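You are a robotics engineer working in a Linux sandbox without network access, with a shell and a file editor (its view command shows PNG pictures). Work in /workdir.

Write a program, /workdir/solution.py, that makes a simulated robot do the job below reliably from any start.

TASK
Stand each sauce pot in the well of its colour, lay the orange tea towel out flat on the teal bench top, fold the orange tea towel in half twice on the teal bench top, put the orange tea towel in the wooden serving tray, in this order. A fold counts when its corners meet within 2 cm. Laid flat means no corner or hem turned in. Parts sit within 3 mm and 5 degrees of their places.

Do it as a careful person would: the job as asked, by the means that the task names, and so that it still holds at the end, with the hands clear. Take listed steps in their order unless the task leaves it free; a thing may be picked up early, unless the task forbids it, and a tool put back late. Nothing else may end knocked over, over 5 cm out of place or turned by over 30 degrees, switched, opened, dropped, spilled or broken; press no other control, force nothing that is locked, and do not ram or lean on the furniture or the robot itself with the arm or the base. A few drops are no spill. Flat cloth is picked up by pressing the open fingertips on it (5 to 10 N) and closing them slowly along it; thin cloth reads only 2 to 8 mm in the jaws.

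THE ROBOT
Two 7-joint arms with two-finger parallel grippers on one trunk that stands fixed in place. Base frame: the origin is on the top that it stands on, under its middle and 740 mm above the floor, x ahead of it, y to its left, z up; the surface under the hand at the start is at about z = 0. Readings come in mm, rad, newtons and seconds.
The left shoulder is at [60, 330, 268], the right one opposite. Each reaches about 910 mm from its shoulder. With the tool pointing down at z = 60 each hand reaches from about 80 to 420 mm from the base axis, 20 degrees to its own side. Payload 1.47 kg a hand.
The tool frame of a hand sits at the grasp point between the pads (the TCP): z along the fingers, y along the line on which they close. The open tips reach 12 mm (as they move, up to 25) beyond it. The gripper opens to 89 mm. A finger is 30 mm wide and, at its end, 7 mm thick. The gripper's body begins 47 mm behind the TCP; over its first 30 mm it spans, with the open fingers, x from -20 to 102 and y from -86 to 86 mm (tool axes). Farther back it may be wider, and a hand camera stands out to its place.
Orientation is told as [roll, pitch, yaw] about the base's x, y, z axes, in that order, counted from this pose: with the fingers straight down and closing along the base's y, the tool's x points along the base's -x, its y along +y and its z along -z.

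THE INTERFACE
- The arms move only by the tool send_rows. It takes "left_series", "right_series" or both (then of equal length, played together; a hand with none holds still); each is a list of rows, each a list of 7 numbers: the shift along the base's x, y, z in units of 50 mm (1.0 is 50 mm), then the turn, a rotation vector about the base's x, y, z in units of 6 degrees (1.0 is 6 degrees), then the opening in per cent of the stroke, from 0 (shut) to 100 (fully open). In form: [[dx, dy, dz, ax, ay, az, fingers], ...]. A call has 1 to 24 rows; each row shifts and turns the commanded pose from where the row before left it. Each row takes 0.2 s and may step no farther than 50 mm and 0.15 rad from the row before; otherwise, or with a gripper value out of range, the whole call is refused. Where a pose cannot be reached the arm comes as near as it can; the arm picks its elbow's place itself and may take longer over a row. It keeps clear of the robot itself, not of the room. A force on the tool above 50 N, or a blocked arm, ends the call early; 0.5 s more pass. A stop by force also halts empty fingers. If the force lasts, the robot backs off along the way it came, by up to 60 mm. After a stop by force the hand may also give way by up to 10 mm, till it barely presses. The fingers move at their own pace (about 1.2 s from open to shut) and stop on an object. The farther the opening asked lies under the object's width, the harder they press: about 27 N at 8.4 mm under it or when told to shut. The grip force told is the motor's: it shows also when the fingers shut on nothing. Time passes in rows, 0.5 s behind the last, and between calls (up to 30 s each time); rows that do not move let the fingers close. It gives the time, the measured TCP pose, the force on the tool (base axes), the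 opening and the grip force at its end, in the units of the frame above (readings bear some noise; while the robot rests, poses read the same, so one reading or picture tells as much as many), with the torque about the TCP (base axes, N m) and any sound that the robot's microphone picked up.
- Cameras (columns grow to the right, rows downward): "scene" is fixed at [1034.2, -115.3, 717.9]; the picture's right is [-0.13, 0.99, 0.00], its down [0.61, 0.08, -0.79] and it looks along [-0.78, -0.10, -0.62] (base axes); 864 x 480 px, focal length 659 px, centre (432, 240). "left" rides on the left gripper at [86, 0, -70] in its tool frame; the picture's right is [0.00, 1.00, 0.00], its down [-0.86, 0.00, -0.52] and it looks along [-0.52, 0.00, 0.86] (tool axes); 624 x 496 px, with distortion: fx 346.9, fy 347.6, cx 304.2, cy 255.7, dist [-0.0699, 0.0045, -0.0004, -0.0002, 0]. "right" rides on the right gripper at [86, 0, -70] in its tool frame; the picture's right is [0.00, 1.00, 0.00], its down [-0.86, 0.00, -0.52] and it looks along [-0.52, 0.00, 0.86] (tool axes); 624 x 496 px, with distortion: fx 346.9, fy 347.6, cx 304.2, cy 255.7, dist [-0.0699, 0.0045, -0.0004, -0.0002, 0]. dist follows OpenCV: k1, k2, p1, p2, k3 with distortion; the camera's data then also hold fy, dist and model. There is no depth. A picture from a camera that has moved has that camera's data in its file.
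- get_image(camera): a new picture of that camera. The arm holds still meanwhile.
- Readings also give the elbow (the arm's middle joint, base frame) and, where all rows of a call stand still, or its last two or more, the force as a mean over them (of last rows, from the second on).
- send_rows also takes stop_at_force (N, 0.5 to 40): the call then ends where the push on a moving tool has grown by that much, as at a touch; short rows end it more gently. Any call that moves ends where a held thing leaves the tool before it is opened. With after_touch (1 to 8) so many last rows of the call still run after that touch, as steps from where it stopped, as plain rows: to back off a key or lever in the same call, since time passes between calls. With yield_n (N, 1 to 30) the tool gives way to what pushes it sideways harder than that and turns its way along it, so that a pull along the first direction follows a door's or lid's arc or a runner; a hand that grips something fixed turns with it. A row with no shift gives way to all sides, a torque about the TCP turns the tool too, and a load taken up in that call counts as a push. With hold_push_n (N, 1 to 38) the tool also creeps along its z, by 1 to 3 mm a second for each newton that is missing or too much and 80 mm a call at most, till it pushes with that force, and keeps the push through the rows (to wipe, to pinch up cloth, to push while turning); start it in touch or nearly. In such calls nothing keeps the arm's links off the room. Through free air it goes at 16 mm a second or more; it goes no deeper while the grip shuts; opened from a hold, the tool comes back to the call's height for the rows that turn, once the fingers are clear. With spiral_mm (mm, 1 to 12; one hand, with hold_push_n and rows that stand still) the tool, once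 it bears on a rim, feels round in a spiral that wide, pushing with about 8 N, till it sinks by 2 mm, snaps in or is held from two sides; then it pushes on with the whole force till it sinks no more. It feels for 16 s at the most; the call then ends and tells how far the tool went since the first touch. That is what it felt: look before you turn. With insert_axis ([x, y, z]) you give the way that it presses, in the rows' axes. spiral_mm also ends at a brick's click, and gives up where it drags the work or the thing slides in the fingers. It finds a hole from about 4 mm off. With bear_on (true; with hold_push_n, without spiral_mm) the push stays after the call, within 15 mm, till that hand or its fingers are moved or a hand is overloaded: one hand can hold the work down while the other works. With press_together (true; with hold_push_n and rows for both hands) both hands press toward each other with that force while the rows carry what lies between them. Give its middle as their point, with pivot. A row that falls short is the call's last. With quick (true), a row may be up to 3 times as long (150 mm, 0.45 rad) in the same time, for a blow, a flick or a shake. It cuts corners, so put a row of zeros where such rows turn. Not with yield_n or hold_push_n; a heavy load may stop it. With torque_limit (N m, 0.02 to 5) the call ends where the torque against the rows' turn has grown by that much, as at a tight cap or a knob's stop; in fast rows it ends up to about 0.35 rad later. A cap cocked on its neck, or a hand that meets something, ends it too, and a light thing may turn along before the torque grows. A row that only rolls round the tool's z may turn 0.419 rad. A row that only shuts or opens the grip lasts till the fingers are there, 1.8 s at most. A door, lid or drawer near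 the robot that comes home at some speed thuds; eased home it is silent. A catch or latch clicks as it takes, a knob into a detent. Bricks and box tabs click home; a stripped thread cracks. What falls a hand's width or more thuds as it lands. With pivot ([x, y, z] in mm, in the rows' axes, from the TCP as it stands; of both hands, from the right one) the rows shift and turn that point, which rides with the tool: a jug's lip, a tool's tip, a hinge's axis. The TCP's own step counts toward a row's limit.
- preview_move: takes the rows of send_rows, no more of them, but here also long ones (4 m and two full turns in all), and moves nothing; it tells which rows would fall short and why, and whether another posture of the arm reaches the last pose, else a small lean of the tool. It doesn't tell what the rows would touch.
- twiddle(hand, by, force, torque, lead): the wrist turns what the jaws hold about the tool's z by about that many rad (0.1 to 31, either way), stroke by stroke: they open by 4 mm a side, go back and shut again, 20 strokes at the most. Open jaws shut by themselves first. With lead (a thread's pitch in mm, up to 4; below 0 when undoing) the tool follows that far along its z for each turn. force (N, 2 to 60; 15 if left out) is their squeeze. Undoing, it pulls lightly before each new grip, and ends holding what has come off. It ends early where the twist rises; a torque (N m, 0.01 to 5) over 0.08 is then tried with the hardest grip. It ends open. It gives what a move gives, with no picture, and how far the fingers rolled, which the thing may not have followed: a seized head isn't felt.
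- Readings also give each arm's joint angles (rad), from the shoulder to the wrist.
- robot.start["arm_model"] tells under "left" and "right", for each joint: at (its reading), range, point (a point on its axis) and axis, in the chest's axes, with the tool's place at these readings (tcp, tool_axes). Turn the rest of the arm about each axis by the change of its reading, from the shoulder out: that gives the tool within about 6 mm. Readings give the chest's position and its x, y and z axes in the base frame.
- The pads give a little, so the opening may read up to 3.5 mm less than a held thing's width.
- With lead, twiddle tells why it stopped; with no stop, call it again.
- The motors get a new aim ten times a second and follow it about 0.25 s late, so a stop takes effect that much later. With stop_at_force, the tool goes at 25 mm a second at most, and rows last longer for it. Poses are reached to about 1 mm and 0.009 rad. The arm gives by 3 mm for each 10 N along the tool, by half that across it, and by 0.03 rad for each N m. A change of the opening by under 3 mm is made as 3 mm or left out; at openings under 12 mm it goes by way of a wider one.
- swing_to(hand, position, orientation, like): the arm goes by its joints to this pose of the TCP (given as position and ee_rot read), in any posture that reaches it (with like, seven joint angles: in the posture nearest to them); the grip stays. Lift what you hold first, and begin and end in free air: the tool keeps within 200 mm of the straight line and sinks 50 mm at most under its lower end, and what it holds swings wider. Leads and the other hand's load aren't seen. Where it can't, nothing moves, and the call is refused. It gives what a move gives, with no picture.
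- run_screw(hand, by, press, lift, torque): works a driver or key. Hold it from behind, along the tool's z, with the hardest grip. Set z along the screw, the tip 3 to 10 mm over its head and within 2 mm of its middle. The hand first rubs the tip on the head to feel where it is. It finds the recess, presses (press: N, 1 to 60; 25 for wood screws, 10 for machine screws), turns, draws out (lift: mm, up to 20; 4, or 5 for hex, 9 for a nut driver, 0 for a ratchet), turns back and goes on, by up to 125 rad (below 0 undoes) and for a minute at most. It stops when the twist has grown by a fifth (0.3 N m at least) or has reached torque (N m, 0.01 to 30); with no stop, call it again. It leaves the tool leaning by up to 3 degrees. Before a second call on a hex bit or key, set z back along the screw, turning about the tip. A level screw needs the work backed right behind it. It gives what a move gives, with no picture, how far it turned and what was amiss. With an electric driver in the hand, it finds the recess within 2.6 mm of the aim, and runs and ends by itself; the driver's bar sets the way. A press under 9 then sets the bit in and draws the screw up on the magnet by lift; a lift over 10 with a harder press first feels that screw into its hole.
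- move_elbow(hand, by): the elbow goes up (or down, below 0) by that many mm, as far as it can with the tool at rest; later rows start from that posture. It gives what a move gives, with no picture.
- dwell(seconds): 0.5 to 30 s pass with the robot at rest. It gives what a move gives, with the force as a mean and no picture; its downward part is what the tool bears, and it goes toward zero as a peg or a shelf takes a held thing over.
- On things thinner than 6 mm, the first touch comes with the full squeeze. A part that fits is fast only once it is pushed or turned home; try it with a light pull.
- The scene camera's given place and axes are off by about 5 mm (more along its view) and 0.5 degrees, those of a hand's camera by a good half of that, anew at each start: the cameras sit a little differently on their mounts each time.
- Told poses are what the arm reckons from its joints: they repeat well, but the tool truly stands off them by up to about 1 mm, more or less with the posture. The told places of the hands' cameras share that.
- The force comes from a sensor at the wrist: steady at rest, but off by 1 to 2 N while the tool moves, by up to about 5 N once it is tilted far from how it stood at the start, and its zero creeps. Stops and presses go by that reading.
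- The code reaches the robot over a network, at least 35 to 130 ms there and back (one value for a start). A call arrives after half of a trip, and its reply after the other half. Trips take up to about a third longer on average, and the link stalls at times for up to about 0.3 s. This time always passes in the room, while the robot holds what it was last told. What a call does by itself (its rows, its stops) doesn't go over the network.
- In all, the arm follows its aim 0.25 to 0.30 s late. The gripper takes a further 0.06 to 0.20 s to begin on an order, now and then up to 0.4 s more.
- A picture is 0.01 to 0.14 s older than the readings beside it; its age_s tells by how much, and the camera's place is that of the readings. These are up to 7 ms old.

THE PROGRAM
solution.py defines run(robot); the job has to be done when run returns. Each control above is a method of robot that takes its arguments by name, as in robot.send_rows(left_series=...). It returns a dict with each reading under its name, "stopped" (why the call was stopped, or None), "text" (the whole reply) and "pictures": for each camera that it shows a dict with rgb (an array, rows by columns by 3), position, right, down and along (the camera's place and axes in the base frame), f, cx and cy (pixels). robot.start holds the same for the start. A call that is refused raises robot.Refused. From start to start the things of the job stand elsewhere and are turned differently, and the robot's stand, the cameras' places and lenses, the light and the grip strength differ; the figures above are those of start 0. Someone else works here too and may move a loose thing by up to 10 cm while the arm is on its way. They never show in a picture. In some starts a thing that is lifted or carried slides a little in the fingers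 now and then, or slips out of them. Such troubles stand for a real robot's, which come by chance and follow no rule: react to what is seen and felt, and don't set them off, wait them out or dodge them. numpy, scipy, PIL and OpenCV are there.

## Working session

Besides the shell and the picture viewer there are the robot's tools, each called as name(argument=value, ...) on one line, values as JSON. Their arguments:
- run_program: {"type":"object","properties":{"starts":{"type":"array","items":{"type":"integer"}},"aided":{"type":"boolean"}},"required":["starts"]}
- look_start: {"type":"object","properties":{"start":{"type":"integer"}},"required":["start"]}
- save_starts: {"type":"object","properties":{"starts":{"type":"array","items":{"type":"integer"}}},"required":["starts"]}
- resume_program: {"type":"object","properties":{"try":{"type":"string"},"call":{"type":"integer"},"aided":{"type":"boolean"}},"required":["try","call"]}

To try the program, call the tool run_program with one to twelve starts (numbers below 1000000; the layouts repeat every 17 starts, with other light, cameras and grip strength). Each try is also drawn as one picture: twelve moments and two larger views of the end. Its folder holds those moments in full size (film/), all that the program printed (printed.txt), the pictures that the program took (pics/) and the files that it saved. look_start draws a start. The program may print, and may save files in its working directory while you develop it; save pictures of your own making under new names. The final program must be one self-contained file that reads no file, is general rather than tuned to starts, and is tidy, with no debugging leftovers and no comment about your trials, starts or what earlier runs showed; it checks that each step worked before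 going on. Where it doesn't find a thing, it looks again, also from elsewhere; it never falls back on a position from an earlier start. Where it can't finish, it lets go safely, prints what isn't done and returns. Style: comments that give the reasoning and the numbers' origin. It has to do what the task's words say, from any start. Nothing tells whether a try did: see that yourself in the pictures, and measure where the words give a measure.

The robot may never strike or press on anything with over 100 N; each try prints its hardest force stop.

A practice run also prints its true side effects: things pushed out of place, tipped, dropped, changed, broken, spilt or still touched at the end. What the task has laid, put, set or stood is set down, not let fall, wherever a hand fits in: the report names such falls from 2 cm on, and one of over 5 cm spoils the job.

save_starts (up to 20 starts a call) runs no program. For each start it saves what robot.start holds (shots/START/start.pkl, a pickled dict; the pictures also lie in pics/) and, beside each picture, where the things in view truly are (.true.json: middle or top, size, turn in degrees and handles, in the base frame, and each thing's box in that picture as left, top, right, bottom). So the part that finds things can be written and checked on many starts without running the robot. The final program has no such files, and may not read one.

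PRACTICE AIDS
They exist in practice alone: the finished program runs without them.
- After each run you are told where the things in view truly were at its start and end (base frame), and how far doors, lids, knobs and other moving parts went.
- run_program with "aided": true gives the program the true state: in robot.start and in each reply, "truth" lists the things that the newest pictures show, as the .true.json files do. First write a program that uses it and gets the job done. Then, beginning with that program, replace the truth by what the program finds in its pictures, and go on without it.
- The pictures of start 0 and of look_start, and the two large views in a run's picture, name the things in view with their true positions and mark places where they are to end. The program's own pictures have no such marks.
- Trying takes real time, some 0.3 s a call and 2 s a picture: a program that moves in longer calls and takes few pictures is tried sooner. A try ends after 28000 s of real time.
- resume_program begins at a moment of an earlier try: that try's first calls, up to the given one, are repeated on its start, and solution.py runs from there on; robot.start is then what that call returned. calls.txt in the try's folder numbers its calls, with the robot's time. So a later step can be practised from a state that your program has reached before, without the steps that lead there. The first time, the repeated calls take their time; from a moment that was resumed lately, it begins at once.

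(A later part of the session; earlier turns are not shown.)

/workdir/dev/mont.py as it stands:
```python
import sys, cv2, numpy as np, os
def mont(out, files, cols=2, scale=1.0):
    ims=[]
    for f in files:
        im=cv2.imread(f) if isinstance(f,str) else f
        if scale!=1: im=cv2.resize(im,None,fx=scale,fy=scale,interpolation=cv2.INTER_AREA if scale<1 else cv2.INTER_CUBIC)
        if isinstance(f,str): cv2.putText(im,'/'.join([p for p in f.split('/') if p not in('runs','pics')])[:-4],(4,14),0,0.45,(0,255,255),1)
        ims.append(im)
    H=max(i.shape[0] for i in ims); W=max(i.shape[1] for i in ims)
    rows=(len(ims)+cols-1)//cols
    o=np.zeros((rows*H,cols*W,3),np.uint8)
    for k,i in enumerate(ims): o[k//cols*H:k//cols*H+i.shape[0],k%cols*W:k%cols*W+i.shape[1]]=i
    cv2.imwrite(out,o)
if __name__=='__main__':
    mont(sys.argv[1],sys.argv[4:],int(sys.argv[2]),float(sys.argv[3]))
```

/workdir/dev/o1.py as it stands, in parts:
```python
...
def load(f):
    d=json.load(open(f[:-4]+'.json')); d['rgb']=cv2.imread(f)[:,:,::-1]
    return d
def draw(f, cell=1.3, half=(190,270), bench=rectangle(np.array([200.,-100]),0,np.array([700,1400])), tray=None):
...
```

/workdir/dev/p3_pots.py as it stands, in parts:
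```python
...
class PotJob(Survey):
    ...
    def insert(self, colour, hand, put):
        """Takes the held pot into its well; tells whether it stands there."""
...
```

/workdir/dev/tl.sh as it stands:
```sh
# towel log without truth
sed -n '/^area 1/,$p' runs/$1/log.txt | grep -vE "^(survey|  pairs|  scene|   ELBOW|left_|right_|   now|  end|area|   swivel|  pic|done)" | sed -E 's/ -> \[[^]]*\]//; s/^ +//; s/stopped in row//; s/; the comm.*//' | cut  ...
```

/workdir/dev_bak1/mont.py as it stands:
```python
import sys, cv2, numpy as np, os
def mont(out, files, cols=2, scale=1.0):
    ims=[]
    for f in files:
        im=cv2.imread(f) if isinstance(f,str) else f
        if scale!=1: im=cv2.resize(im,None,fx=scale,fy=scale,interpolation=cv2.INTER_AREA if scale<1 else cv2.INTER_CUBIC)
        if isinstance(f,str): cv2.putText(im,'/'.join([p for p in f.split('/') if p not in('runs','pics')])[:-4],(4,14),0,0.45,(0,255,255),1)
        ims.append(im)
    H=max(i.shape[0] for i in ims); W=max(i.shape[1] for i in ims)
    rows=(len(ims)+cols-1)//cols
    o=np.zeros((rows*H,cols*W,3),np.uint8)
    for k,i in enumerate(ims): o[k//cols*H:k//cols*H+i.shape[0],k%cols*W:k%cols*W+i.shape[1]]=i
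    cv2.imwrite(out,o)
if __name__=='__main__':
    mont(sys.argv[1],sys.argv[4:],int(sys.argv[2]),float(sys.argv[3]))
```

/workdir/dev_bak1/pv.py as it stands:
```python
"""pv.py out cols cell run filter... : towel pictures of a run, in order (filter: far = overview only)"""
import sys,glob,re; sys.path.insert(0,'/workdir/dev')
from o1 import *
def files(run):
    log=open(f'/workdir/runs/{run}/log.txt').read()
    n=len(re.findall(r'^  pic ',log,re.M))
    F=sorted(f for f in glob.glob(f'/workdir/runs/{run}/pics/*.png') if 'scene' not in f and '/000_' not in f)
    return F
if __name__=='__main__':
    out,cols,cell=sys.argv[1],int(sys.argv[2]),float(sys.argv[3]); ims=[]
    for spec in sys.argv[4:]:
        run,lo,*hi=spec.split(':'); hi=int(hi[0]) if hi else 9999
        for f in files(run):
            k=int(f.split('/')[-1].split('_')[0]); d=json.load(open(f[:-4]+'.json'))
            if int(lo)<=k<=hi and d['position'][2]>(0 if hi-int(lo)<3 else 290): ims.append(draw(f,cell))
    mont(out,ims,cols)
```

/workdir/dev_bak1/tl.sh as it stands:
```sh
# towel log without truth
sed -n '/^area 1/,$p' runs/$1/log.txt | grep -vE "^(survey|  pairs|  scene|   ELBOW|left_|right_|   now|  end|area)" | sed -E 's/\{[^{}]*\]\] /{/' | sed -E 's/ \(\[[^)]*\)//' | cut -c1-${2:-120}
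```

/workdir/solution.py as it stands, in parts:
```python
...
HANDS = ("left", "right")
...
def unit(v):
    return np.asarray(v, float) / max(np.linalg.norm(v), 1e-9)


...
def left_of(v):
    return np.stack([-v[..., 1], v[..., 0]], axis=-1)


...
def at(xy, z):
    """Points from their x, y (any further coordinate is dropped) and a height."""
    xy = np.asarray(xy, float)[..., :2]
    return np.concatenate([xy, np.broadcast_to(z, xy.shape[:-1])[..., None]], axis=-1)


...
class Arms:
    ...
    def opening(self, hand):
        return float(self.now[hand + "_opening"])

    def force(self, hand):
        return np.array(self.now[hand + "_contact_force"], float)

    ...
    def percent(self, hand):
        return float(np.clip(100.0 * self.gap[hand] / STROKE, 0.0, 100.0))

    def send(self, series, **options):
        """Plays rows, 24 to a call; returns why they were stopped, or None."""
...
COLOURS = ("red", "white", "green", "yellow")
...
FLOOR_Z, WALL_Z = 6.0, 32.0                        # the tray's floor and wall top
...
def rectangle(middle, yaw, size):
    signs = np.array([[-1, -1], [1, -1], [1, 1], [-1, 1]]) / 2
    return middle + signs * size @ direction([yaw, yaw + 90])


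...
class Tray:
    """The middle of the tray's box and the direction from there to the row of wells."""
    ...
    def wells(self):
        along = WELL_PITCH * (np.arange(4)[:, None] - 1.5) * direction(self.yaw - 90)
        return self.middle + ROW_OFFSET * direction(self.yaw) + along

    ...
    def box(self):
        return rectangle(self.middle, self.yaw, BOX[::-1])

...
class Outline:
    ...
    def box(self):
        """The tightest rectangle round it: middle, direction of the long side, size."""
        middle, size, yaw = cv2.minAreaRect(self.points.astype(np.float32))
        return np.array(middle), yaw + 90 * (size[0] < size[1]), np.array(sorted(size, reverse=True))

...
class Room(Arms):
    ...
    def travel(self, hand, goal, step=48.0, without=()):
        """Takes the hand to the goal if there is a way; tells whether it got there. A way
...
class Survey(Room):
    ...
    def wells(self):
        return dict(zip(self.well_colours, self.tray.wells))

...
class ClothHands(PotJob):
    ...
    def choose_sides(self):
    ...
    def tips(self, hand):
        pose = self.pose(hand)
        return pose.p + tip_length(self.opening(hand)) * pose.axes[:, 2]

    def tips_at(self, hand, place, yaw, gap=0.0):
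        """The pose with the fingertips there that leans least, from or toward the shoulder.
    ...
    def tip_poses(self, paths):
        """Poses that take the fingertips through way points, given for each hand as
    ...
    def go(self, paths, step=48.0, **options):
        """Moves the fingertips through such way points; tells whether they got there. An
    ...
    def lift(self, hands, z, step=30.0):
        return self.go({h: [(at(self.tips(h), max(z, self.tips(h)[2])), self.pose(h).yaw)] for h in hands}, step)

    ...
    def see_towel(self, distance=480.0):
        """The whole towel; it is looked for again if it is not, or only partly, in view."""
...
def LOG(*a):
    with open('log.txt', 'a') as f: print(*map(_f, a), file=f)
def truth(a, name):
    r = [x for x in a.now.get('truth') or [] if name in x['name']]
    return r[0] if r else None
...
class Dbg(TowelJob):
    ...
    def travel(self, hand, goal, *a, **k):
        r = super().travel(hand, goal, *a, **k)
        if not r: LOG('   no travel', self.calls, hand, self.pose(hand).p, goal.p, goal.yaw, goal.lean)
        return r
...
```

View /workdir/v/a.png

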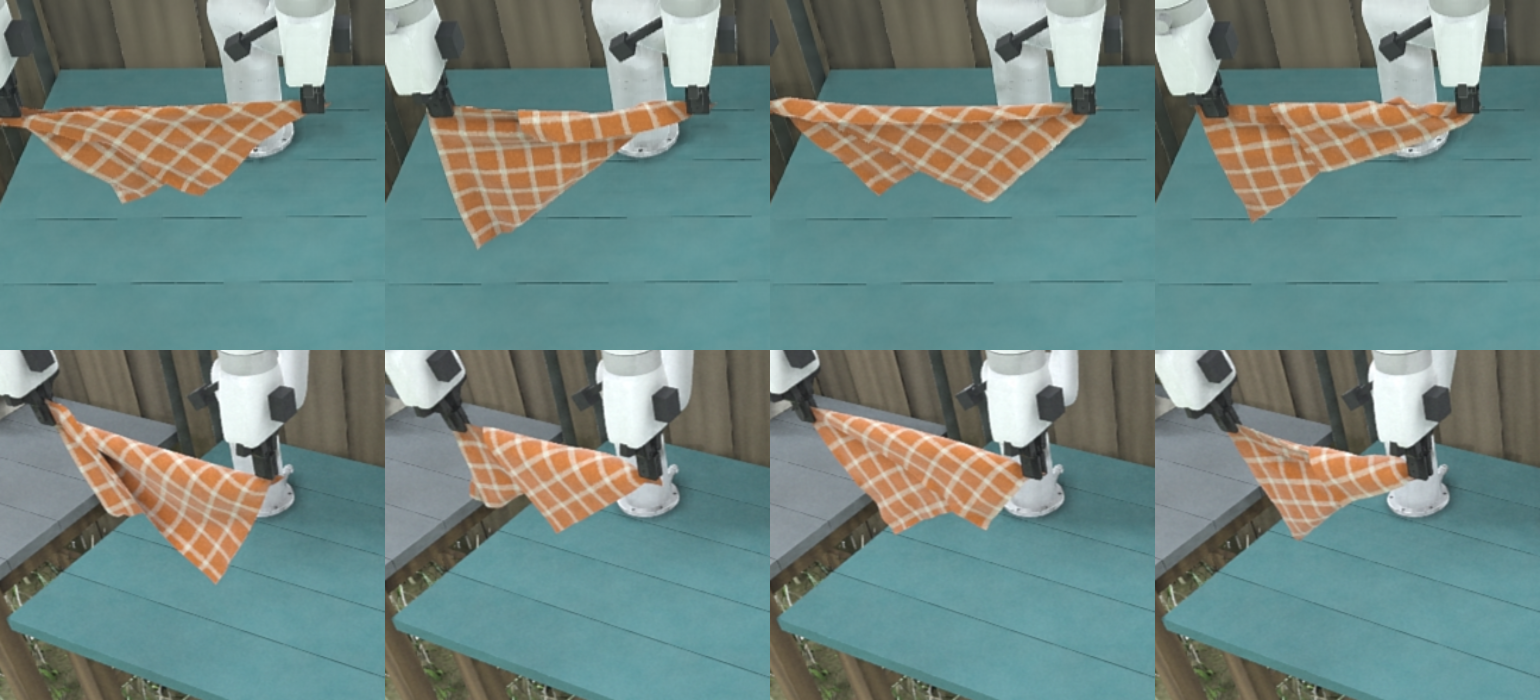

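```bash
cd /workdir; for s in 22 23 24 25 29 30; do echo "== $s"; sh dev/tl.sh 017_start$s 40 | sed -E 's/corner (left|right) \[[^]]*\]/c/g; s/pinch (l|r)[a-z]+ \[[^]]*\] [-0-9.]+ /p\1 /g; s/lay ([0-9]+ [0-9]+) \([^)]*\)/lay \1/; s/options \([^;]*;/opt;/'; done; python3 dev/pv.py v/a.png 4 1.5 'FLATTEN hem|FOLD' 017_start17
```

```text
== 22

FLATTEN heap 158; pr 0 3.6 169; length 350; pl 0 3.1 196; span 443 -1 (3.1 3.6) 206; lay 0 0; opt; c 92.8 0.686 True; pr 0 2.9 233; span 340 1 (3.1 2.9) 239; lay 30 0 (0.431 0.0767); 
FLATTEN trailed 259; pr 0 2.3 277; length 376; pl 0 1.6 307; 
FLATTEN trailed 321; pr 0 2.1 333; 
FLATTEN heap 345; pr 0 0 360; 
FLATTEN heap 366; pr 0 2.3 376; length 364; pl 0 2.9 403; span 443 -1 (2.9 2.3) 413; lay 0 0; opt; c 92.3 0.899 True; pr 0 2.9 442; span 339 1 (2.9 2.9) 447; lay 30 0 (0.691 0.141); 
FLATTEN trailed 466; pr 0 3.6 478; length 332; pl 0 4.4 508; span 428 -1 (4.4 3.6) 518; lay 0 0; opt; c 90.4 0.617 True; pr 0 3.1 546; span 326 1 (4.4 2.9) 553; lay 50 20 (0.654 0.117); 
FLATTEN trailed 572; pr 0 4.4 584; length 336; pl 0 3.6 615; span 414 -1 (3.6 3.6) 626; lay 0 0; opt; c 90.1 1.38 True; pr -7 2.9 657; span 306 1 (3.6 2.9) 668; lay 50 20 (1 0.0775); OFF 430 right [474,-352,36] [470,-351,29; OFF 432 right [515,-351,29] [521,-351,38; 
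FLATTEN trailed 688; pr 0 5.2 700; length 261; 
FLATTEN trailed 726; pr -14 3.6 740; length 237; GIVEUP time; 
== 23

FLATTEN heap 188; pr 0 5.7 201; length 243; 
FLATTEN trailed 228; pr 0 3.4 240; length 303; pl 0 1.9 277; OFF 177 left [283,-271,67] [285,-273,74]; span 376 -1 (1.9 2.3) 286; lay 0 0; opt; 
FLATTEN hem 309; c 115 3.23 True; pr 0 2.7 325; c 88.8 1.11 True; pl 0 2.7 339; span 350 1 (2.7 2.7) 345; lay 30 0; 
FLATTEN hem 363; c 94.7 0.698 True; pr 0 2.7 378; c 86.2 0.461 True; pl 0 2.7 391; span 356 -1 (2.7 2.7) 396; lay 0 0; 
FLATTEN hem 414; c 90.8 0.851 True; pr 0 2.7 426; c 87.2 0.725 True; pl -7 2.7 443; UNREACHABLE ((left ([179,-188,50])) (rig; UNREACHABLE ((left ([179,-188,2])) (righ; UNREACHABLE ((left ([179,-188,85])) (rig; 
FLATTEN hem 454; c 107 1.01 True; pr 0 3 469; c 86.8 0.932 True; pl 0 2.7 483; span 350 1 (2.7 2.7) 489; lay 30 0; 
FLATTEN hem 507; c 95.9 1.11 True; pr 0 2.3 518; c 90.1 1 True; pl 0 2.7 531; span 354 -1 (2.7 2.3) 537; lay 0 0; 
FLATTEN hem 556; c 94.5 1.1 True; pr 0 12.5 566; c 84.9 1.16 True; pl 0 4.9 576; span 356 1 (2.3 3) 582; lay 30 0; 
FLATTEN hem 602; c 93.1 0.561 True; pr 0 12.5 612; c 87.7 1.32 True; pl 0 12.2 622; span 355 -1 (2.3 2.7) 629; lay 0 0; 
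FLATTEN hem 648; c 99.3 0.918 True; pr 0 12.2 659; c 80.2 1.19 True; pl 0 12.2 669; span 356 1 (12.2 11) 675; lay 30 0; 
FLATTEN hem 692; c 92.9 0.739 True; pr 0 4.2 707; c 86.9 0.898 True; pl 0 2.7 718; span 343 1 (2.7 3.4) 724; lay 30 0; 
FLATTEN hem 744; c 94.7 0.828 True; pr 0 12.5 757; c 83 1.14 True; pl 0 12.2 766; span 358 -1 (2.3 2.3) 772; lay 0 0; GIVEUP time; 
== 24

FLATTEN heap 178; pr 0 3.6 191; length 257; 
FLATTEN trailed 223; pr 0 2.2 235; length 261; 
FLATTEN trailed 262; pr 0 3.2 279; length 304; pl 0 4.3 314; span 390 -1 (3.2 2.9) 325; lay 0 0; opt; 
FLATTEN hem 347; c 99.4 1.39 True; pr 0 10.4 358; c 96.2 1.2 True; pl -7 3.2 372; span 346 1 (2.9 7.9) 379; lay 30 0; 
FLATTEN hem 396; c 95.3 1.2 True; pr 0 2.9 411; c 85.4 0.72 True; pl 0 2.5 420; span 354 -1 (2.5 2.9) 426; lay 0 0; 
FLATTEN hem 445; c 89.1 1.15 True; pr 0 3.2 461; c 92.3 1.15 True; pl 0 2.9 477; span 348 -1 (2.9 3.2) 483; lay 0 0; 
FLATTEN heap 502; pr 0 2.9 520; length 344; pl 0 2.2 555; 
FLATTEN trailed 571; pr 0 2.9 587; length 329; pl 0 3.6 619; span 389 -1 (2.2 2.9) 629; lay 0 0; opt; c 95.3 0.407 True; pr 0 2.5 653; span 276 1 (2.2 2.5) 659; lay 30 0 (0.591 0.306); 
FLATTEN trailed 678; pr 0 2.9 695; length 309; pl 0 2.5 726; span 375 -1 (2.2 2.9) 736; lay 0 0; opt; 
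FLATTEN hem 759; c 101 1.02 True; pr 0 2.9 771; c 87.6 0.468 True; pl -7 3.2 786; span 343 1 (2.9 2.9) 792; lay 30 0; GIVEUP time; 
== 25

FLATTEN heap 230; pr 0 7.2 242; length 252; 
FLATTEN trailed 269; pr 0 4 284; length 324; pl 0 2.8 314; span 419 -1 (2.4 3.6) 324; lay 0 0; opt; c 95.2 1.27 True; pr 0 2.8 352; span 360 1 (2.4 2.4) 358; lay 30 0 (0.559 0.138); 
FLATTEN hem 376; c 92.3 1.06 True; pr 0 2.4 386; c 134 1.23 False; pl 0 2 395; span 309 -1 (2 2.4) 401; lay 0 0; 
FLATTEN hem 419; c 91.5 0.866 True; pr 0 12 428; c 78.2 1.55 True; pl 0 12 438; span 362 1 (2.4 3.2) 444; lay 30 0; 
FLATTEN heap 463; pr 0 4 479; length 353; pl 0 3.6 504; span 416 -1 (3.2 4) 512; lay 0 0; opt; c 124 2.69 True; pr 0 4 540; span 342 1 (3.2 2.8) 546; lay 30 0 (0.775 0.138); 
FLATTEN hem 564; c 98.3 0.737 True; pr 0 2.8 578; c 113 3.21 True; pl 0 3.2 591; span 339 -1 (3.2 2.4) 597; lay 0 0; 
FLATTEN hem 615; c 84.8 1.01 True; pr 0 2.8 630; c 94.7 1.68 True; pl 0 2.8 639; span 350 -1 (2.8 2.8) 645; lay 0 0; 
FLATTEN hem 664; c 83.1 1.36 True; pr 0 2.4 674; short 454 ((left [201,-187,162] 84.3 [0.; no travel 454 left [420,8,254] [201,-187; c 109 0.773 True; pl 0 3.6 686; span 349 -1 (3.2 2.4) 692; lay 0 0; 
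FLATTEN hem 711; c 86.8 1.22 True; pr 0 2.8 721; short 485 ((left [200,-190,162] 79.1 [0.; no travel 485 left [420,8,254] [200,-190; short 486 ((left [200,-190,132] 79.1 [0.; no travel 486 left [420,8,254] [200,-190; c 112 1.28 True; pl 0 3.2 734; span 353 -1 (3.2 2.8) 740; lay 0 0; 
FLATTEN hem 758; c 87.6 0.892 True; pr 0 3.2 772; short 517 ((left [196,-186,162] 83.6 [0.; no travel 517 left [420,8,255] [196,-186; c 114 0.987 True; pl -7 3.2 786; UNREACHABLE ((left ([199,-206,50])) (rig; UNREACHABLE ((left ([199,-206,2])) (righ; UNREACHABLE ((left ([200,-206,85])) (rig; GIVEUP time; 
== 29

FLATTEN heap 187; pr 0 6.4 199; length 271; 
FLATTEN trailed 225; pr 0 2 237; length 232; 
FLATTEN trailed 262; pr 0 3.2 277; length 376; pl 0 3.2 310; span 443 -1 (3.2 2.8) 319; lay 0 0; opt; 
FLATTEN trailed 343; pr 0 3.2 357; length 362; pl 0 2.4 387; span 443 -1 (2.4 2.8) 396; lay 0 0; opt; c 92.7 0.701 True; pr 0 2.8 426; span 341 1 (2.4 2.8) 432; lay 30 0 (0.0193 0.152); 
FLATTEN hem 450; c 88 0.643 True; pr -7 2.8 466; c 97 0.786 True; pl 0 3.6 475; span 313 -1 (2 2.4) 484; lay 0 0; UNREACHABLE ((left ([151,-92,12])) (righ; OFF 319 left [170,-88,29] [174,-92,36] 9; UNREACHABLE ((left ([170,-88,85])) (righ; 
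FLATTEN hem 502; c 129 1.86 False; pr 0 2.8 517; c 94 1.23 True; pl 0 2.8 531; span 301 1 (2.8 2.8) 537; lay 30 0; 
FLATTEN heap 557; pr 0 3.2 576; length 353; pl 0 3.6 604; span 444 -1 (3.2 2) 614; lay 0 0; opt; c 94.4 1.05 True; pr 0 2.4 641; span 345 1 (3.2 2.4) 647; lay 30 0 (0.211 0.0606); 
FLATTEN trailed 665; pr 0 3.6 680; length 282; 
FLATTEN trailed 709; pr 0 2 722; length 333; pl 0 3.6 754; span 404 -1 (3.6 2.4) 763; lay 0 0; opt; c 112 1.1 True; pr 0 2.4 788; span 324 1 (3.6 2.4) 795; lay 30 0 (0.419 0.163); GIVEUP time; 
== 30

FLATTEN heap 175; pr 0 4.5 187; length 260; 
FLATTEN trailed 218; pr -14 6.8 233; length 314; pl 0 4.5 267; span 427 -1 (3.5 3.2) 278; lay 0 0; opt; c 92.4 0.632 True; pr 0 2.8 308; span 326 1 (3.5 2.8) 315; lay 30 0 (0.777 0.0764); 
FLATTEN trailed 332; pr 0 2.8 348; length 371; pl 0 3.5 380; span 444 -1 (2.8 2.8) 389; lay 0 0; opt; c 106 1.29 True; pr 0 3.2 422; span 346 1 (2.8 3.2) 428; lay 30 0 (0.0326 0.131); 
FLATTEN trailed 448; pr 0 4.8 466; length 303; pl 0 4.5 498; span 372 -1 (3.2 3.2) 507; lay 0 0; opt; 
FLATTEN trailed 530; pr 0 2.8 547; length 362; pl 0 3.2 578; span 442 -1 (3.2 2.8) 588; lay 0 0; opt; 
FLATTEN trailed 610; pr -14 4 630; length 270; 
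FLATTEN trailed 659; pr 0 3.5 676; length 371; pl 0 4.5 710; span 435 -1 (4.5 3.5) 719; lay 0 0; opt; c 112 1.3 True; pr 0 2.8 750; span 350 1 (4 2.8) 756; lay 30 0 (0.797 0.156); GIVEUP time; 
```

View /workdir/v/a.png

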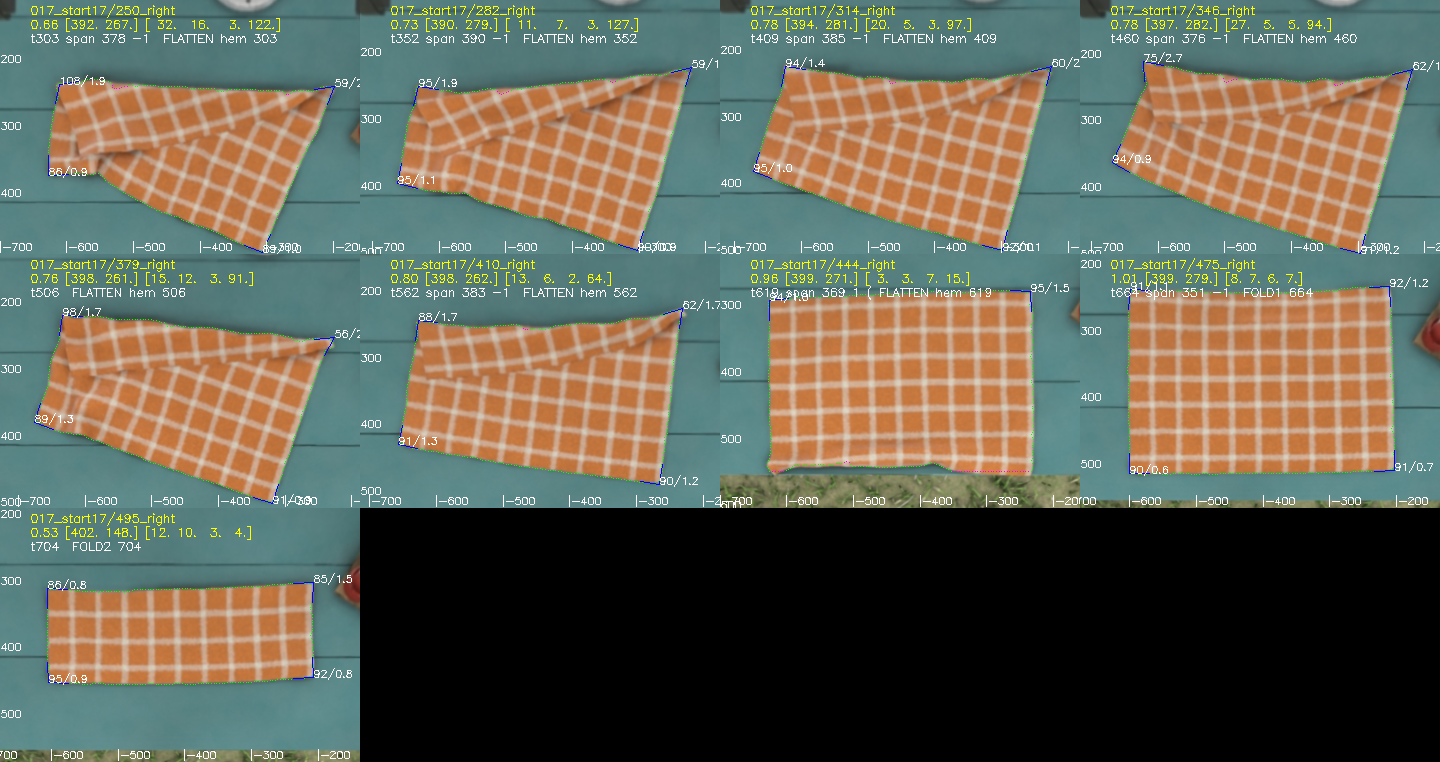

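```bash
cd /workdir; python3 dev/pv.py v/a.png 4 1.5 'FLATTEN hem|FOLD' 017_start23 017_start24;  grep -E "^  pic" runs/017_start23/log.txt | grep -E "t (363|414|454|507|556|602|648|692|744) " | cut -c1-200
```

```text
  pic #38 right t 363 (0.959 ([413,-361] 90.9 [397,274]) [16.4,14.3,7.3,17.3] 0.795) {18 [[519,-162,1],[531,-540,1],[296,-561,1],[278,-166,2]] 0.95}
  pic #42 right t 414 (0.991 ([308,-348] 90 [400,278]) [9.7,4.9,12.1,10.7] 0.979) {18 [[445,-148,1],[442,-543,1],[200,-544,1],[190,-155,1]] 0.98}
  pic #45 right t 454 (0.966 ([292,-356] 91.8 [400,276]) [17.1,6.0,19.7,26.2] 0.966) {18 [[421,-153,1],[424,-548,1],[207,-540,1],[160,-169,2]] 0.94}
  pic #50 right t 507 (0.944 ([422,-364] 93.1 [399,265]) [17.5,8.7,9.1,8.9] 0.759) {18 [[525,-162,1],[539,-546,1],[307,-567,1],[285,-173,1]] 0.96}
  pic #54 right t 556 (0.917 ([302,-348] 89.4 [401,258]) [7.1,6.2,14.3,16.4] 0.939) {18 [[414,-150,1],[409,-545,1],[203,-543,1],[205,-156,1]] 0.9}
  pic #58 right t 602 (0.831 ([410,-353] 90.2 [404,228]) [4.8,3.1,8.6,6.4] 1) {13 [[491,-155,2],[508,-533,3],[317,-551,1],[316,-157,1]] 0.8}
  pic #62 right t 648 (0.844 ([298,-345] 93.8 [404,252]) [10.1,6.3,19.3,24.1] 1) {19 [[393,-139,1],[418,-530,9],[245,-545,1],[158,-175,1]] 0.82}
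  pic #66 right t 692 (0.826 ([417,-356] 89.8 [404,228]) [8.4,3.2,7.9,7.1] 1) {14 [[501,-157,2],[514,-535,3],[326,-552,1],[327,-158,1]] 0.81}
  pic #71 right t 744 (0.749 ([441,-346] 90 [404,214]) [9.4,9.7,8.1,11.3] 0.894) {27 [[500,-149,1],[544,-529,10],[361,-543,1],[357,-150,1]] 0.76}
```

View /workdir/v/a.png

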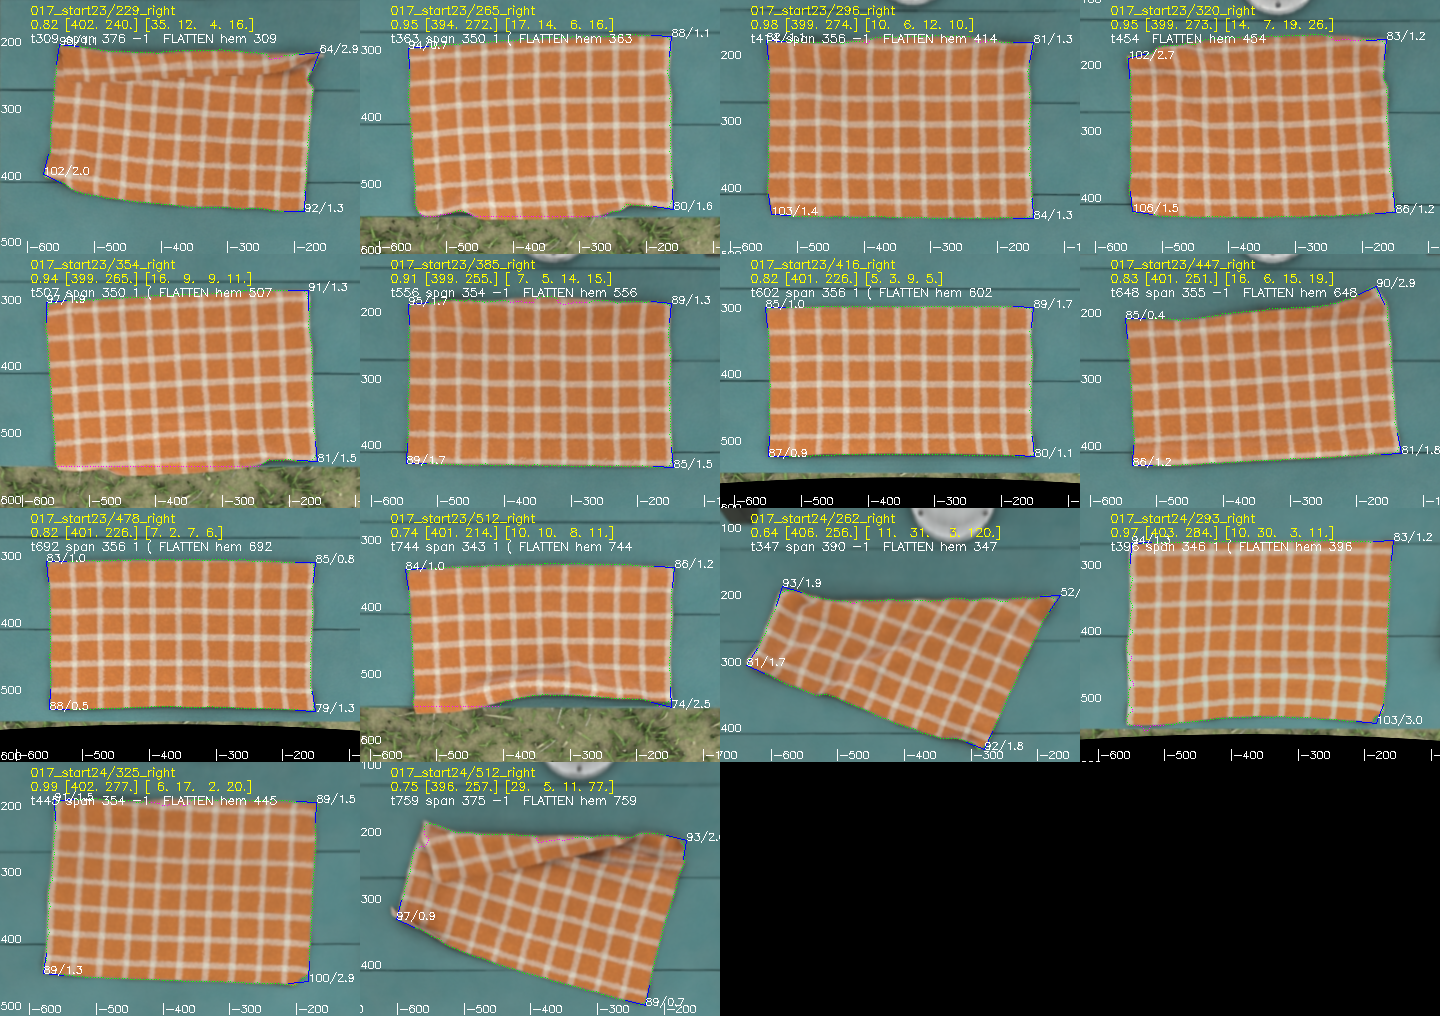

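```bash
cd /workdir; grep -E "^  pic" runs/017_start17/log.txt | tail -6 | cut -c1-200; grep -E "^  pic" runs/017_start24/log.txt | grep -E "t (396|445|502) " | cut -c1-200; grep -A12 "t 414 " runs/017_start23/log.txt | cut -c1-180; python3 - <<'E'
import json
for t in json.load(open('/workdir/shots/0/pics/000_scene.true.json'))['things']:
    if 'towel' in t['name']: print(t)
E
ls runs/017_start23/pics/{29,30,31}*png; python3 dev/mont.py v/a.png 3 0.85 runs/017_start23/pics/296_right.png $(ls runs/017_start23/pics/{29,30,31}*png | sed -n 2,3p)
```

```text
  pic #61 right t 619 (0.968 ([413,-428] 90 [397,278]) [7.9,5.3,6.5,15.0] 0.897) {17 [[551,-236,1],[551,-612,15],[289,-628,1],[279,-235,5]] 0.95}
  pic #62 right t 623 (0.656 ([414,-449] 92.2 [358,270]) [43.4,26.0,11.2,7.9] 0.347) {17 [[551,-236,1],[551,-612,15],[289,-628,1],[279,-235,5]] 0.95}
  pic #63 left t 632 (0.276 ([398,-300] 177 [244,143]) [2.5,10.1,5.9,50.9] 0.532) {16 [[551,-241,1],[541,-621,14],[304,-629,1],[279,-235,4]] 0.96}
  pic #65 right t 664 (1.01 ([372,-403] 91.1 [398,278]) [10.2,7.3,5.6,8.5] 1) {12 [[504,-207,1],[506,-595,12],[236,-601,1],[231,-215,6]] 1}
  pic #67 right t 704 (0.525 ([378,-405] 91.4 [400,148]) [12.5,10.7,3.5,4.2] 1) {14 [[441,-211,4],[445,-596,14],[445,-606,1],[438,-211,1]] 0.52}
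  pic #69 right t 734 (0.297 ([358,-363] 90 [237,175]) [45.3,6.4,58.4,37.0] 1) {39 [[442,-436,6],[423,-440,15],[355,-452,1],[349,-435,1]] 0.28}
  pic #41 right t 396 (0.976 ([406,-358] 90.3 [402,281]) [5.7,27.5,2.4,10.3] 0.93) {12 [[544,-560,3],[525,-193,1],[270,-162,9],[271,-555,1]] 0.95}
  pic #45 right t 445 (0.993 ([327,-376] 87.7 [401,278]) [6.1,17.0,3.2,20.9] 0.955) {17 [[454,-582,3],[456,-202,1],[202,-171,7],[213,-561,1]] 0.98}
  pic #49 right t 502 (0.948 ([318,-376] 87.8 [403,268]) [10.4,17.7,6.8,17.2] 0.954) {17 [[436,-582,3],[442,-201,1],[189,-172,4],[201,-553,1]] 0.94}
  pic #42 right t 414 (0.991 ([308,-348] 90 [400,278]) [9.7,4.9,12.1,10.7] 0.979) {18 [[445,-148,1],[442,-543,1],[200,-544,1],[190,-155,1]] 0.98}
  pairs ((1.22 [177,-549] [180,-146]) (1.23 [439,-542] [445,-147]))
FLATTEN hem 414
   swivel right 4.69 0.161 0.586
  pic #43 right t 419 (0.354 ([298,-430] 0 [253,234]) [18.1,56.5,52.8,4.3] 0.298) {18 [[445,-148,1],[442,-543,1],[200,-544,1],[190,-155,1]] 0.98}
  corner right [185,-542] 90.8 0.851 True
  pinch right [201,-523] 85.4 0 -> [202,-524,2] 2.7 426
  pic #44 left t 429 (0.269 ([293,-227] 0.637 [260,132]) [13.7,48.5,4.9,6.0] 0.521) {28 [[440,-160,1],[423,-553,1],[201,-527,1],[165,-168,1]] 0.92}
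  corner left [164,-163] 87.2 0.725 True
  pinch left [178,-184] 90 -7 -> [179,-188,2] 2.7 443
   UNREACHABLE ((left ([179,-188,50])) (right ([202,-524,50])))
   UNREACHABLE ((left ([179,-188,2])) (right ([202,-524,2])))
   UNREACHABLE ((left ([179,-188,85])) (right ([202,-524,85])))
{'name': 'orange tea towel', 'centre': [434.0, -449.0, 29.0], 'corners': [[456.0, -357.0, 1.0], [387.0, -371.0, 18.0], [448.0, -552.0, 1.0], [491.0, -539.0, 7.0]], 'top_z': 94.0, 'own_corners': [[491.0, -539.0, 7.0], [401.0, -488.0, 1.0], [467.0, -402.0, 1.0], [462.0, -511.0, 45.0]], 'lies_open': 0.15, 'box': [183, 299, 327, 393]}
runs/017_start23/pics/296_right.png
runs/017_start23/pics/301_right.png
runs/017_start23/pics/308_left.pngls: cannot access 'runs/017_start23/pics/31*png': No such file or directory
ls: cannot access 'runs/017_start23/pics/31*png': No such file or directory
```

View /workdir/v/a.png

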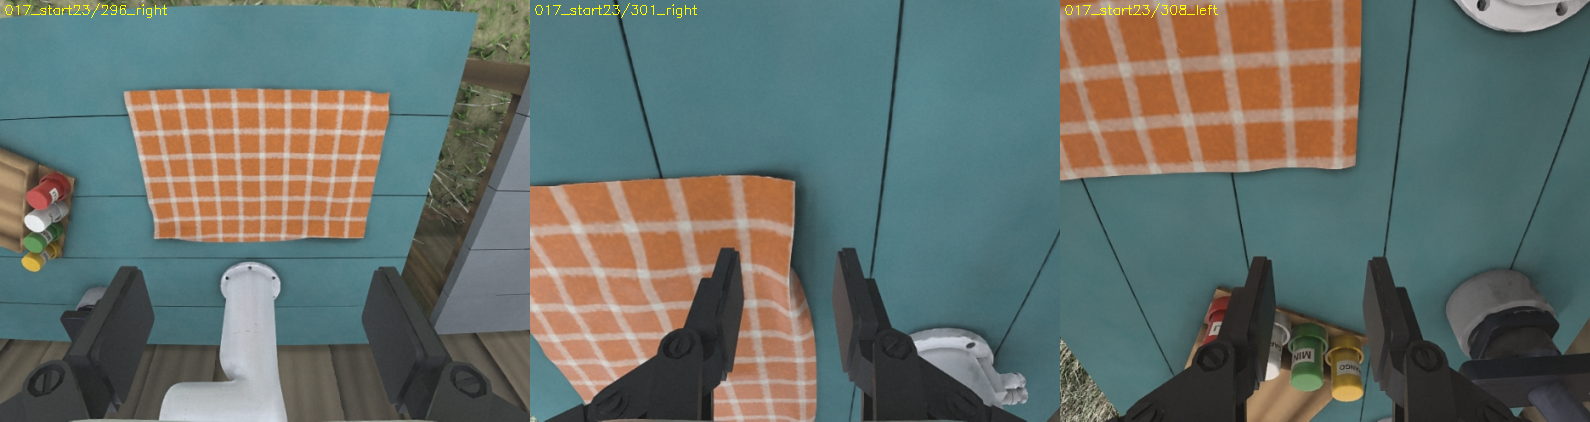

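```bash
cd /workdir; cat dev/b.sh; cat > dev/rs.py <<'E'
"""rs.py extra.py TRY:TIME ... : builds solution.py for resuming; prints the call numbers"""
import sys,re,json,pickle,os
S={}
for a in sys.argv[2:]:
    run,t=a.split(':'); t=float(t)
    C=[l.split() for l in open(f'/workdir/runs/{run}/calls.txt') if l[0].isdigit()]
    c=[x for x in C if float(x[1])<=t+.5][-1]
    k=int(run.split('start')[1].split('_')[0]); st={'mount':{}}
    src=run
    if not any(l.startswith('survey') for l in open(f'/workdir/runs/{run}/log.txt')): src='017_start%d'%k
    for l in open(f'/workdir/runs/{src}/log.txt'):
        if l.startswith('mount'): st['mount'][l.split()[2]]=json.loads(re.search(r'\[.*?\]',l).group())
        if l.startswith('survey'):
            st['bench']=json.loads(re.search(r'\[\[.*?\]\]',l).group()); m=re.search(r'\]\] \((\[.*?\]) ([-0-9.]+)\)',l)
            if m: st['tray']=(json.loads(m.group(1)),float(m.group(2)))
        if l.startswith('area'): st['middle']=json.loads(re.search(r'\[.*?\]',l).group())
    st['k']=k; S[float(c[1])]=st; print(run,c)
p=pickle.load(open('/workdir/shots/0/start.pkl','rb'))
open('/tmp/extra.py','w').write('STATES=%r\nMODEL=%r\n'%(S,{k:p[k] for k in('arm_model','chest position')})+'''
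def resumed(robot):
    t = robot.start['time']; st = STATES[min(STATES, key=lambda s: abs(s - t))]
    for k, v in MODEL.items(): robot.start.setdefault(k, v)
    j = Dbg(robot); j.aided = True; j.k = st['k']
    j.bench = np.array(st['bench'], float); j.tray = Tray(*st['tray'])
    for h, m in st['mount'].items(): j.mount[h] = np.array(m)
    j.gap = {h: 0.0 if j.opening(h) < 14 else j.opening(h) for h in HANDS}
    if 'middle' in st:
        j.well_colours = list(COLOURS); j.pots = {c: (w, FLOOR_Z) for c, w in j.wells.items()}
        j.heap = [(*st['middle'], 0, 0, 0)]; j.choose_sides()
    return j
def guarded(robot, f):
    j = resumed(robot)
    try: f(j)
    except GiveUp as e: LOG('GIVEUP', e); print('GIVEUP', e)
    except Exception: LOG(_tb.format_exc()); print(_tb.format_exc()[-300:])
'''+open(sys.argv[1]).read())
os.system('sh /workdir/dev/b.sh /tmp/extra.py')
E
cat > dev/x1.py <<'E'
def tr(j, tag):
    seen = j.see_towel(); t = truth(j, 'towel'); C = np.array(t['own_corners'])
    LOG('RES', tag, '#%d' % j.pics, C, np.linalg.norm((C - np.roll(C, 1, 0))[:, :2], axis=1), t['lies_open'], t['top_z'], seen.box[2], seen.gaps)
    return seen, C
def hem(seen, way):
    R = rectangle(*seen.box); R = R[np.argsort(-way * R[:, 0])[:2]]
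    return R[np.argsort(R[:, 1])]
def smooth(j, seen, way, run=50., push=4.):
    a, b = hem(seen, way); e = unit(b - a); out = left_of(e) * np.sign(left_of(e)[0] * way)
    spots = {j.lead: a + 24 * e - 16 * out, j.aid: b - 24 * e - 16 * out}
    for h in HANDS:
        j.gap[h] = 8.
        j.travel(h, j.tips_at(h, at(spots[h], 60), j.yaw, 8.))
    j.go({h: [(at(spots[h], 5), j.yaw)] for h in HANDS}, 20.)
    poses = j.tip_poses({h: [(at(spots[h] + run * out + s * 6 * e, 1), j.yaw)] for h, s in ((j.lead, -1), (j.aid, 1))})
    j.send({h: [[0.] * 6 + [j.percent(h)]] * 5 for h in HANDS}, hold_push_n=push)
    LOG('pressed', [(j.tips(h), j.force(h)) for h in HANDS])
    j.send({h: [[*at(run * out + s * 6 * e, 0) / 50 / 6, 0, 0, 0, j.percent(h)]] * 6 for h, s in ((j.lead, -1), (j.aid, 1))}, hold_push_n=push)
    LOG('dragged', [(j.tips(h), j.force(h)) for h in HANDS])
    j.lift(HANDS, 85., 40.)
def exp(j):
    seen, C = tr(j, 'start')
    smooth(j, seen, 1); seen, C = tr(j, 'smooth+')
    smooth(j, seen, -1); seen, C = tr(j, 'smooth-')
def run(robot): guarded(robot, exp)
E
python3 dev/rs.py dev/x1.py 017_start23:414 017_start23:602 017_start24:445
```

```text
cd /workdir; cat dev/p0_core.py dev/p1_see.py dev/p1t_see.py dev/p2_room.py dev/p3_pots.py dev/p4_towel.py dev/dbg.py "$@" > solution.py; python3 -c "import ast;ast.parse(open(\"solution.py\").read())"; date
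017_start23 ['261', '414.0', 's', 'get_image']
017_start23 ['376', '602.3', 's', 'get_image']
017_start24 ['286', '445.2', 's', 'get_image']
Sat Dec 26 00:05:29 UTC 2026
```

resume_program(try="017_start23", call=261, aided=true)

```text
start 23: the program ran to its end; ended at 452 s after 27 calls; force stops 0; side effects: none; picture: runs/018_start23/film.png
truly, at the start (base frame, mm): wooden serving tray middle [288.0, 147.0, 16.0], turned 153.0 degrees; chilli sauce pot middle [52.0, -114.0, 30.0], turned 2.0 degrees; garlic sauce pot middle [156.0, -81.0, 30.0], turned -42.0 degrees; mint sauce pot middle [240.0, -237.0, 30.0], turned 22.0 degrees; mango sauce pot middle [201.0, -518.0, 30.0], turned -150.0 degrees; orange tea towel middle [445.0, -333.0, 25.0], its own corners [[500.0, -419.0, 4.0], [412.0, -350.0, 1.0], [499.0, -291.0, 17.0], [461.0, -411.0, 63.0]], 22% lying open; teal bench top top [200.0, 0.0, 0.0], turned 90.0 degrees; serving tray top [302.0, 175.0, 6.0], turned 153.0 degrees
truly, at the end (base frame, mm): wooden serving tray middle [288.0, 147.0, 16.0], turned 153.0 degrees; chilli sauce pot middle [297.0, 2.0, 36.0], turned -35.0 degrees; garlic sauce pot middle [254.0, 24.0, 36.0], turned -26.0 degrees; mint sauce pot middle [210.0, 46.0, 36.0], turned 35.0 degrees; mango sauce pot middle [166.0, 69.0, 36.0], turned -22.0 degrees; orange tea towel middle [307.0, -347.0, 1.0], its own corners [[446.0, -147.0, 1.0], [447.0, -542.0, 1.0], [170.0, -545.0, 1.0], [171.0, -147.0, 1.0]], 100% lying open; teal bench top top [200.0, 0.0, 0.0], turned 90.0 degrees; serving tray top [302.0, 175.0, 6.0], turned 153.0 degrees
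```

resume_program(try="017_start24", call=286, aided=true)

```text
start 24: the program ran to its end; ended at 484 s after 27 calls; force stops 0; side effects: none; picture: runs/019_start24/film.png
truly, at the start (base frame, mm): wooden serving tray middle [326.0, 53.0, 16.0], turned 76.0 degrees; chilli sauce pot middle [73.0, -140.0, 30.0], turned 63.0 degrees; garlic sauce pot middle [67.0, -592.0, 30.0], turned -2.0 degrees; mint sauce pot middle [238.0, -127.0, 30.0], turned 66.0 degrees; mango sauce pot middle [227.0, -293.0, 30.0], turned 114.0 degrees; orange tea towel middle [420.0, -427.0, 23.0], its own corners [[474.0, -524.0, 14.0], [390.0, -451.0, 1.0], [474.0, -384.0, 19.0], [394.0, -511.0, 32.0]], 25% lying open; serving tray top [356.0, 45.0, 6.0], turned 76.0 degrees
truly, at the end (base frame, mm): wooden serving tray middle [326.0, 53.0, 16.0], turned 76.0 degrees; chilli sauce pot middle [187.0, 13.0, 36.0], turned 71.0 degrees; garlic sauce pot middle [198.0, 61.0, 36.0], turned 156.0 degrees; mint sauce pot middle [211.0, 108.0, 36.0], turned 88.0 degrees; mango sauce pot middle [223.0, 154.0, 36.0], turned 133.0 degrees; orange tea towel middle [328.0, -376.0, 1.0], its own corners [[458.0, -581.0, 3.0], [458.0, -204.0, 1.0], [200.0, -169.0, 5.0], [183.0, -565.0, 1.0]], 100% lying open; teal bench top top [200.0, -100.0, 0.0], turned 90.0 degrees; serving tray top [356.0, 45.0, 6.0], turned 76.0 degrees
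```

```bash
cd /workdir; ls -lt runs | head -4; for r in $(ls -t runs | head -2); do grep -E "RES|pressed|dragged|Error|STOP" runs/$r/log.txt | cut -c1-200; done
```

```text
total 320
drwxr-xr-x 4 agent agent 4096 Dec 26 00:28 019_start24
drwxr-xr-x 4 agent agent 4096 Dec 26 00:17 018_start23
drwxr-xr-x 4 agent agent 4096 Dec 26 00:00 017_start20
RES start #1 [[454,-582,3],[456,-202,1],[202,-171,7],[213,-561,1]] [242,380,256,390] 0.98 17 [402,278] [6.4,18.0,3.3,19.7]
pressed (([458,-204,2] [-0.8,1.1,4.5]) ([445,-557,2] [-0.8,0.4,5.2]))
dragged (([507,-202,2] [-1.9,-2.9,3.5]) ([494,-564,2] [-1.6,2.7,4.5]))
RES smooth+ #2 [[506,-582,3],[504,-201,1],[248,-173,7],[233,-564,1]] [274,381,258,391] 1 8 [401,279] [3.1,16.8,2.8,16.0]
pressed (([260,-196,2] [-0.9,1.5,5.0]) ([245,-548,2] [-0.3,0.4,4.4]))
dragged (([210,-189,2] [0.8,-2.8,3.4]) ([196,-552,2] [1.4,2.3,5.3]))
RES smooth- #3 [[458,-581,3],[458,-204,1],[200,-169,5],[183,-565,1]] [275,377,260,396] 1 6 [401,280] [3.5,18.5,2.3,18.2]
RES start #1 [[445,-148,1],[442,-543,1],[200,-544,1],[190,-155,1]] [255,395,242,389] 0.98 18 [400,276] [9.7,5.0,11.6,9.4]
pressed (([431,-173,2] [-0.4,1.6,4.7]) ([431,-524,2] [-1.3,0.6,5.7]))
dragged (([479,-169,2] [-0.7,-2.4,3.1]) ([481,-528,2] [-1.0,2.3,4.0]))
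RES smooth+ #2 [[492,-145,1],[495,-542,1],[220,-544,1],[220,-152,1]] [272,397,275,392] 1 9 [400,277] [5.0,5.5,14.9,4.5]
pressed (([233,-171,2] [-0.3,-0.2,3.3]) ([234,-522,2] [-0.3,-0.9,2.4]))
dragged (([184,-166,2] [1.6,-1.8,2.9]) ([184,-527,2] [2.0,3.0,5.9]))
RES smooth- #3 [[446,-147,1],[447,-542,1],[170,-545,1],[171,-147,1]] [275,395,277,398] 1 7 [400,279] [7.0,3.9,13.7,5.2]
```

```bash
cd /workdir; python3 - <<'E'
import sys,glob; sys.path.insert(0,'dev')
from o1 import *
F=[sorted(glob.glob(f'runs/{r}/pics/0*right.png'))[-1] for r in('018_start23','019_start24')]
mont('v/a.png',[draw(f,0.7,(170,230)) for f in F],2)
E
```

```text
Traceback (most recent call last):
  File "<stdin>", line 3, in <module>
IndexError: list index out of range
```

View /workdir/v/a.png

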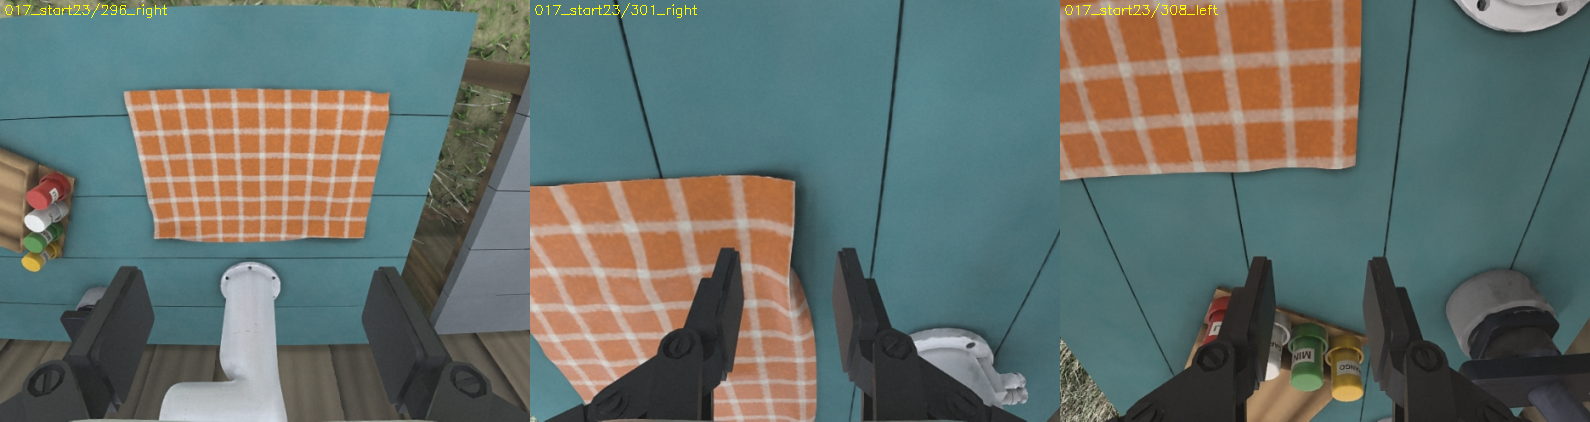

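```bash
cd /workdir; ls runs/019_start24/pics | tr '\n' ' '; python3 - <<'E'
import sys,glob; sys.path.insert(0,'dev')
from o1 import *
F=[sorted(glob.glob(f'runs/{r}/pics/*right.png'))[-1] for r in('018_start23','019_start24')]
mont('v/a.png',[draw(f,0.7,(170,230)) for f in F],2)
E
```

```text
328_right.json 328_right.png 329_right.json 329_right.png 343_right.json 343_right.png 356_right.json 356_right.png 
```

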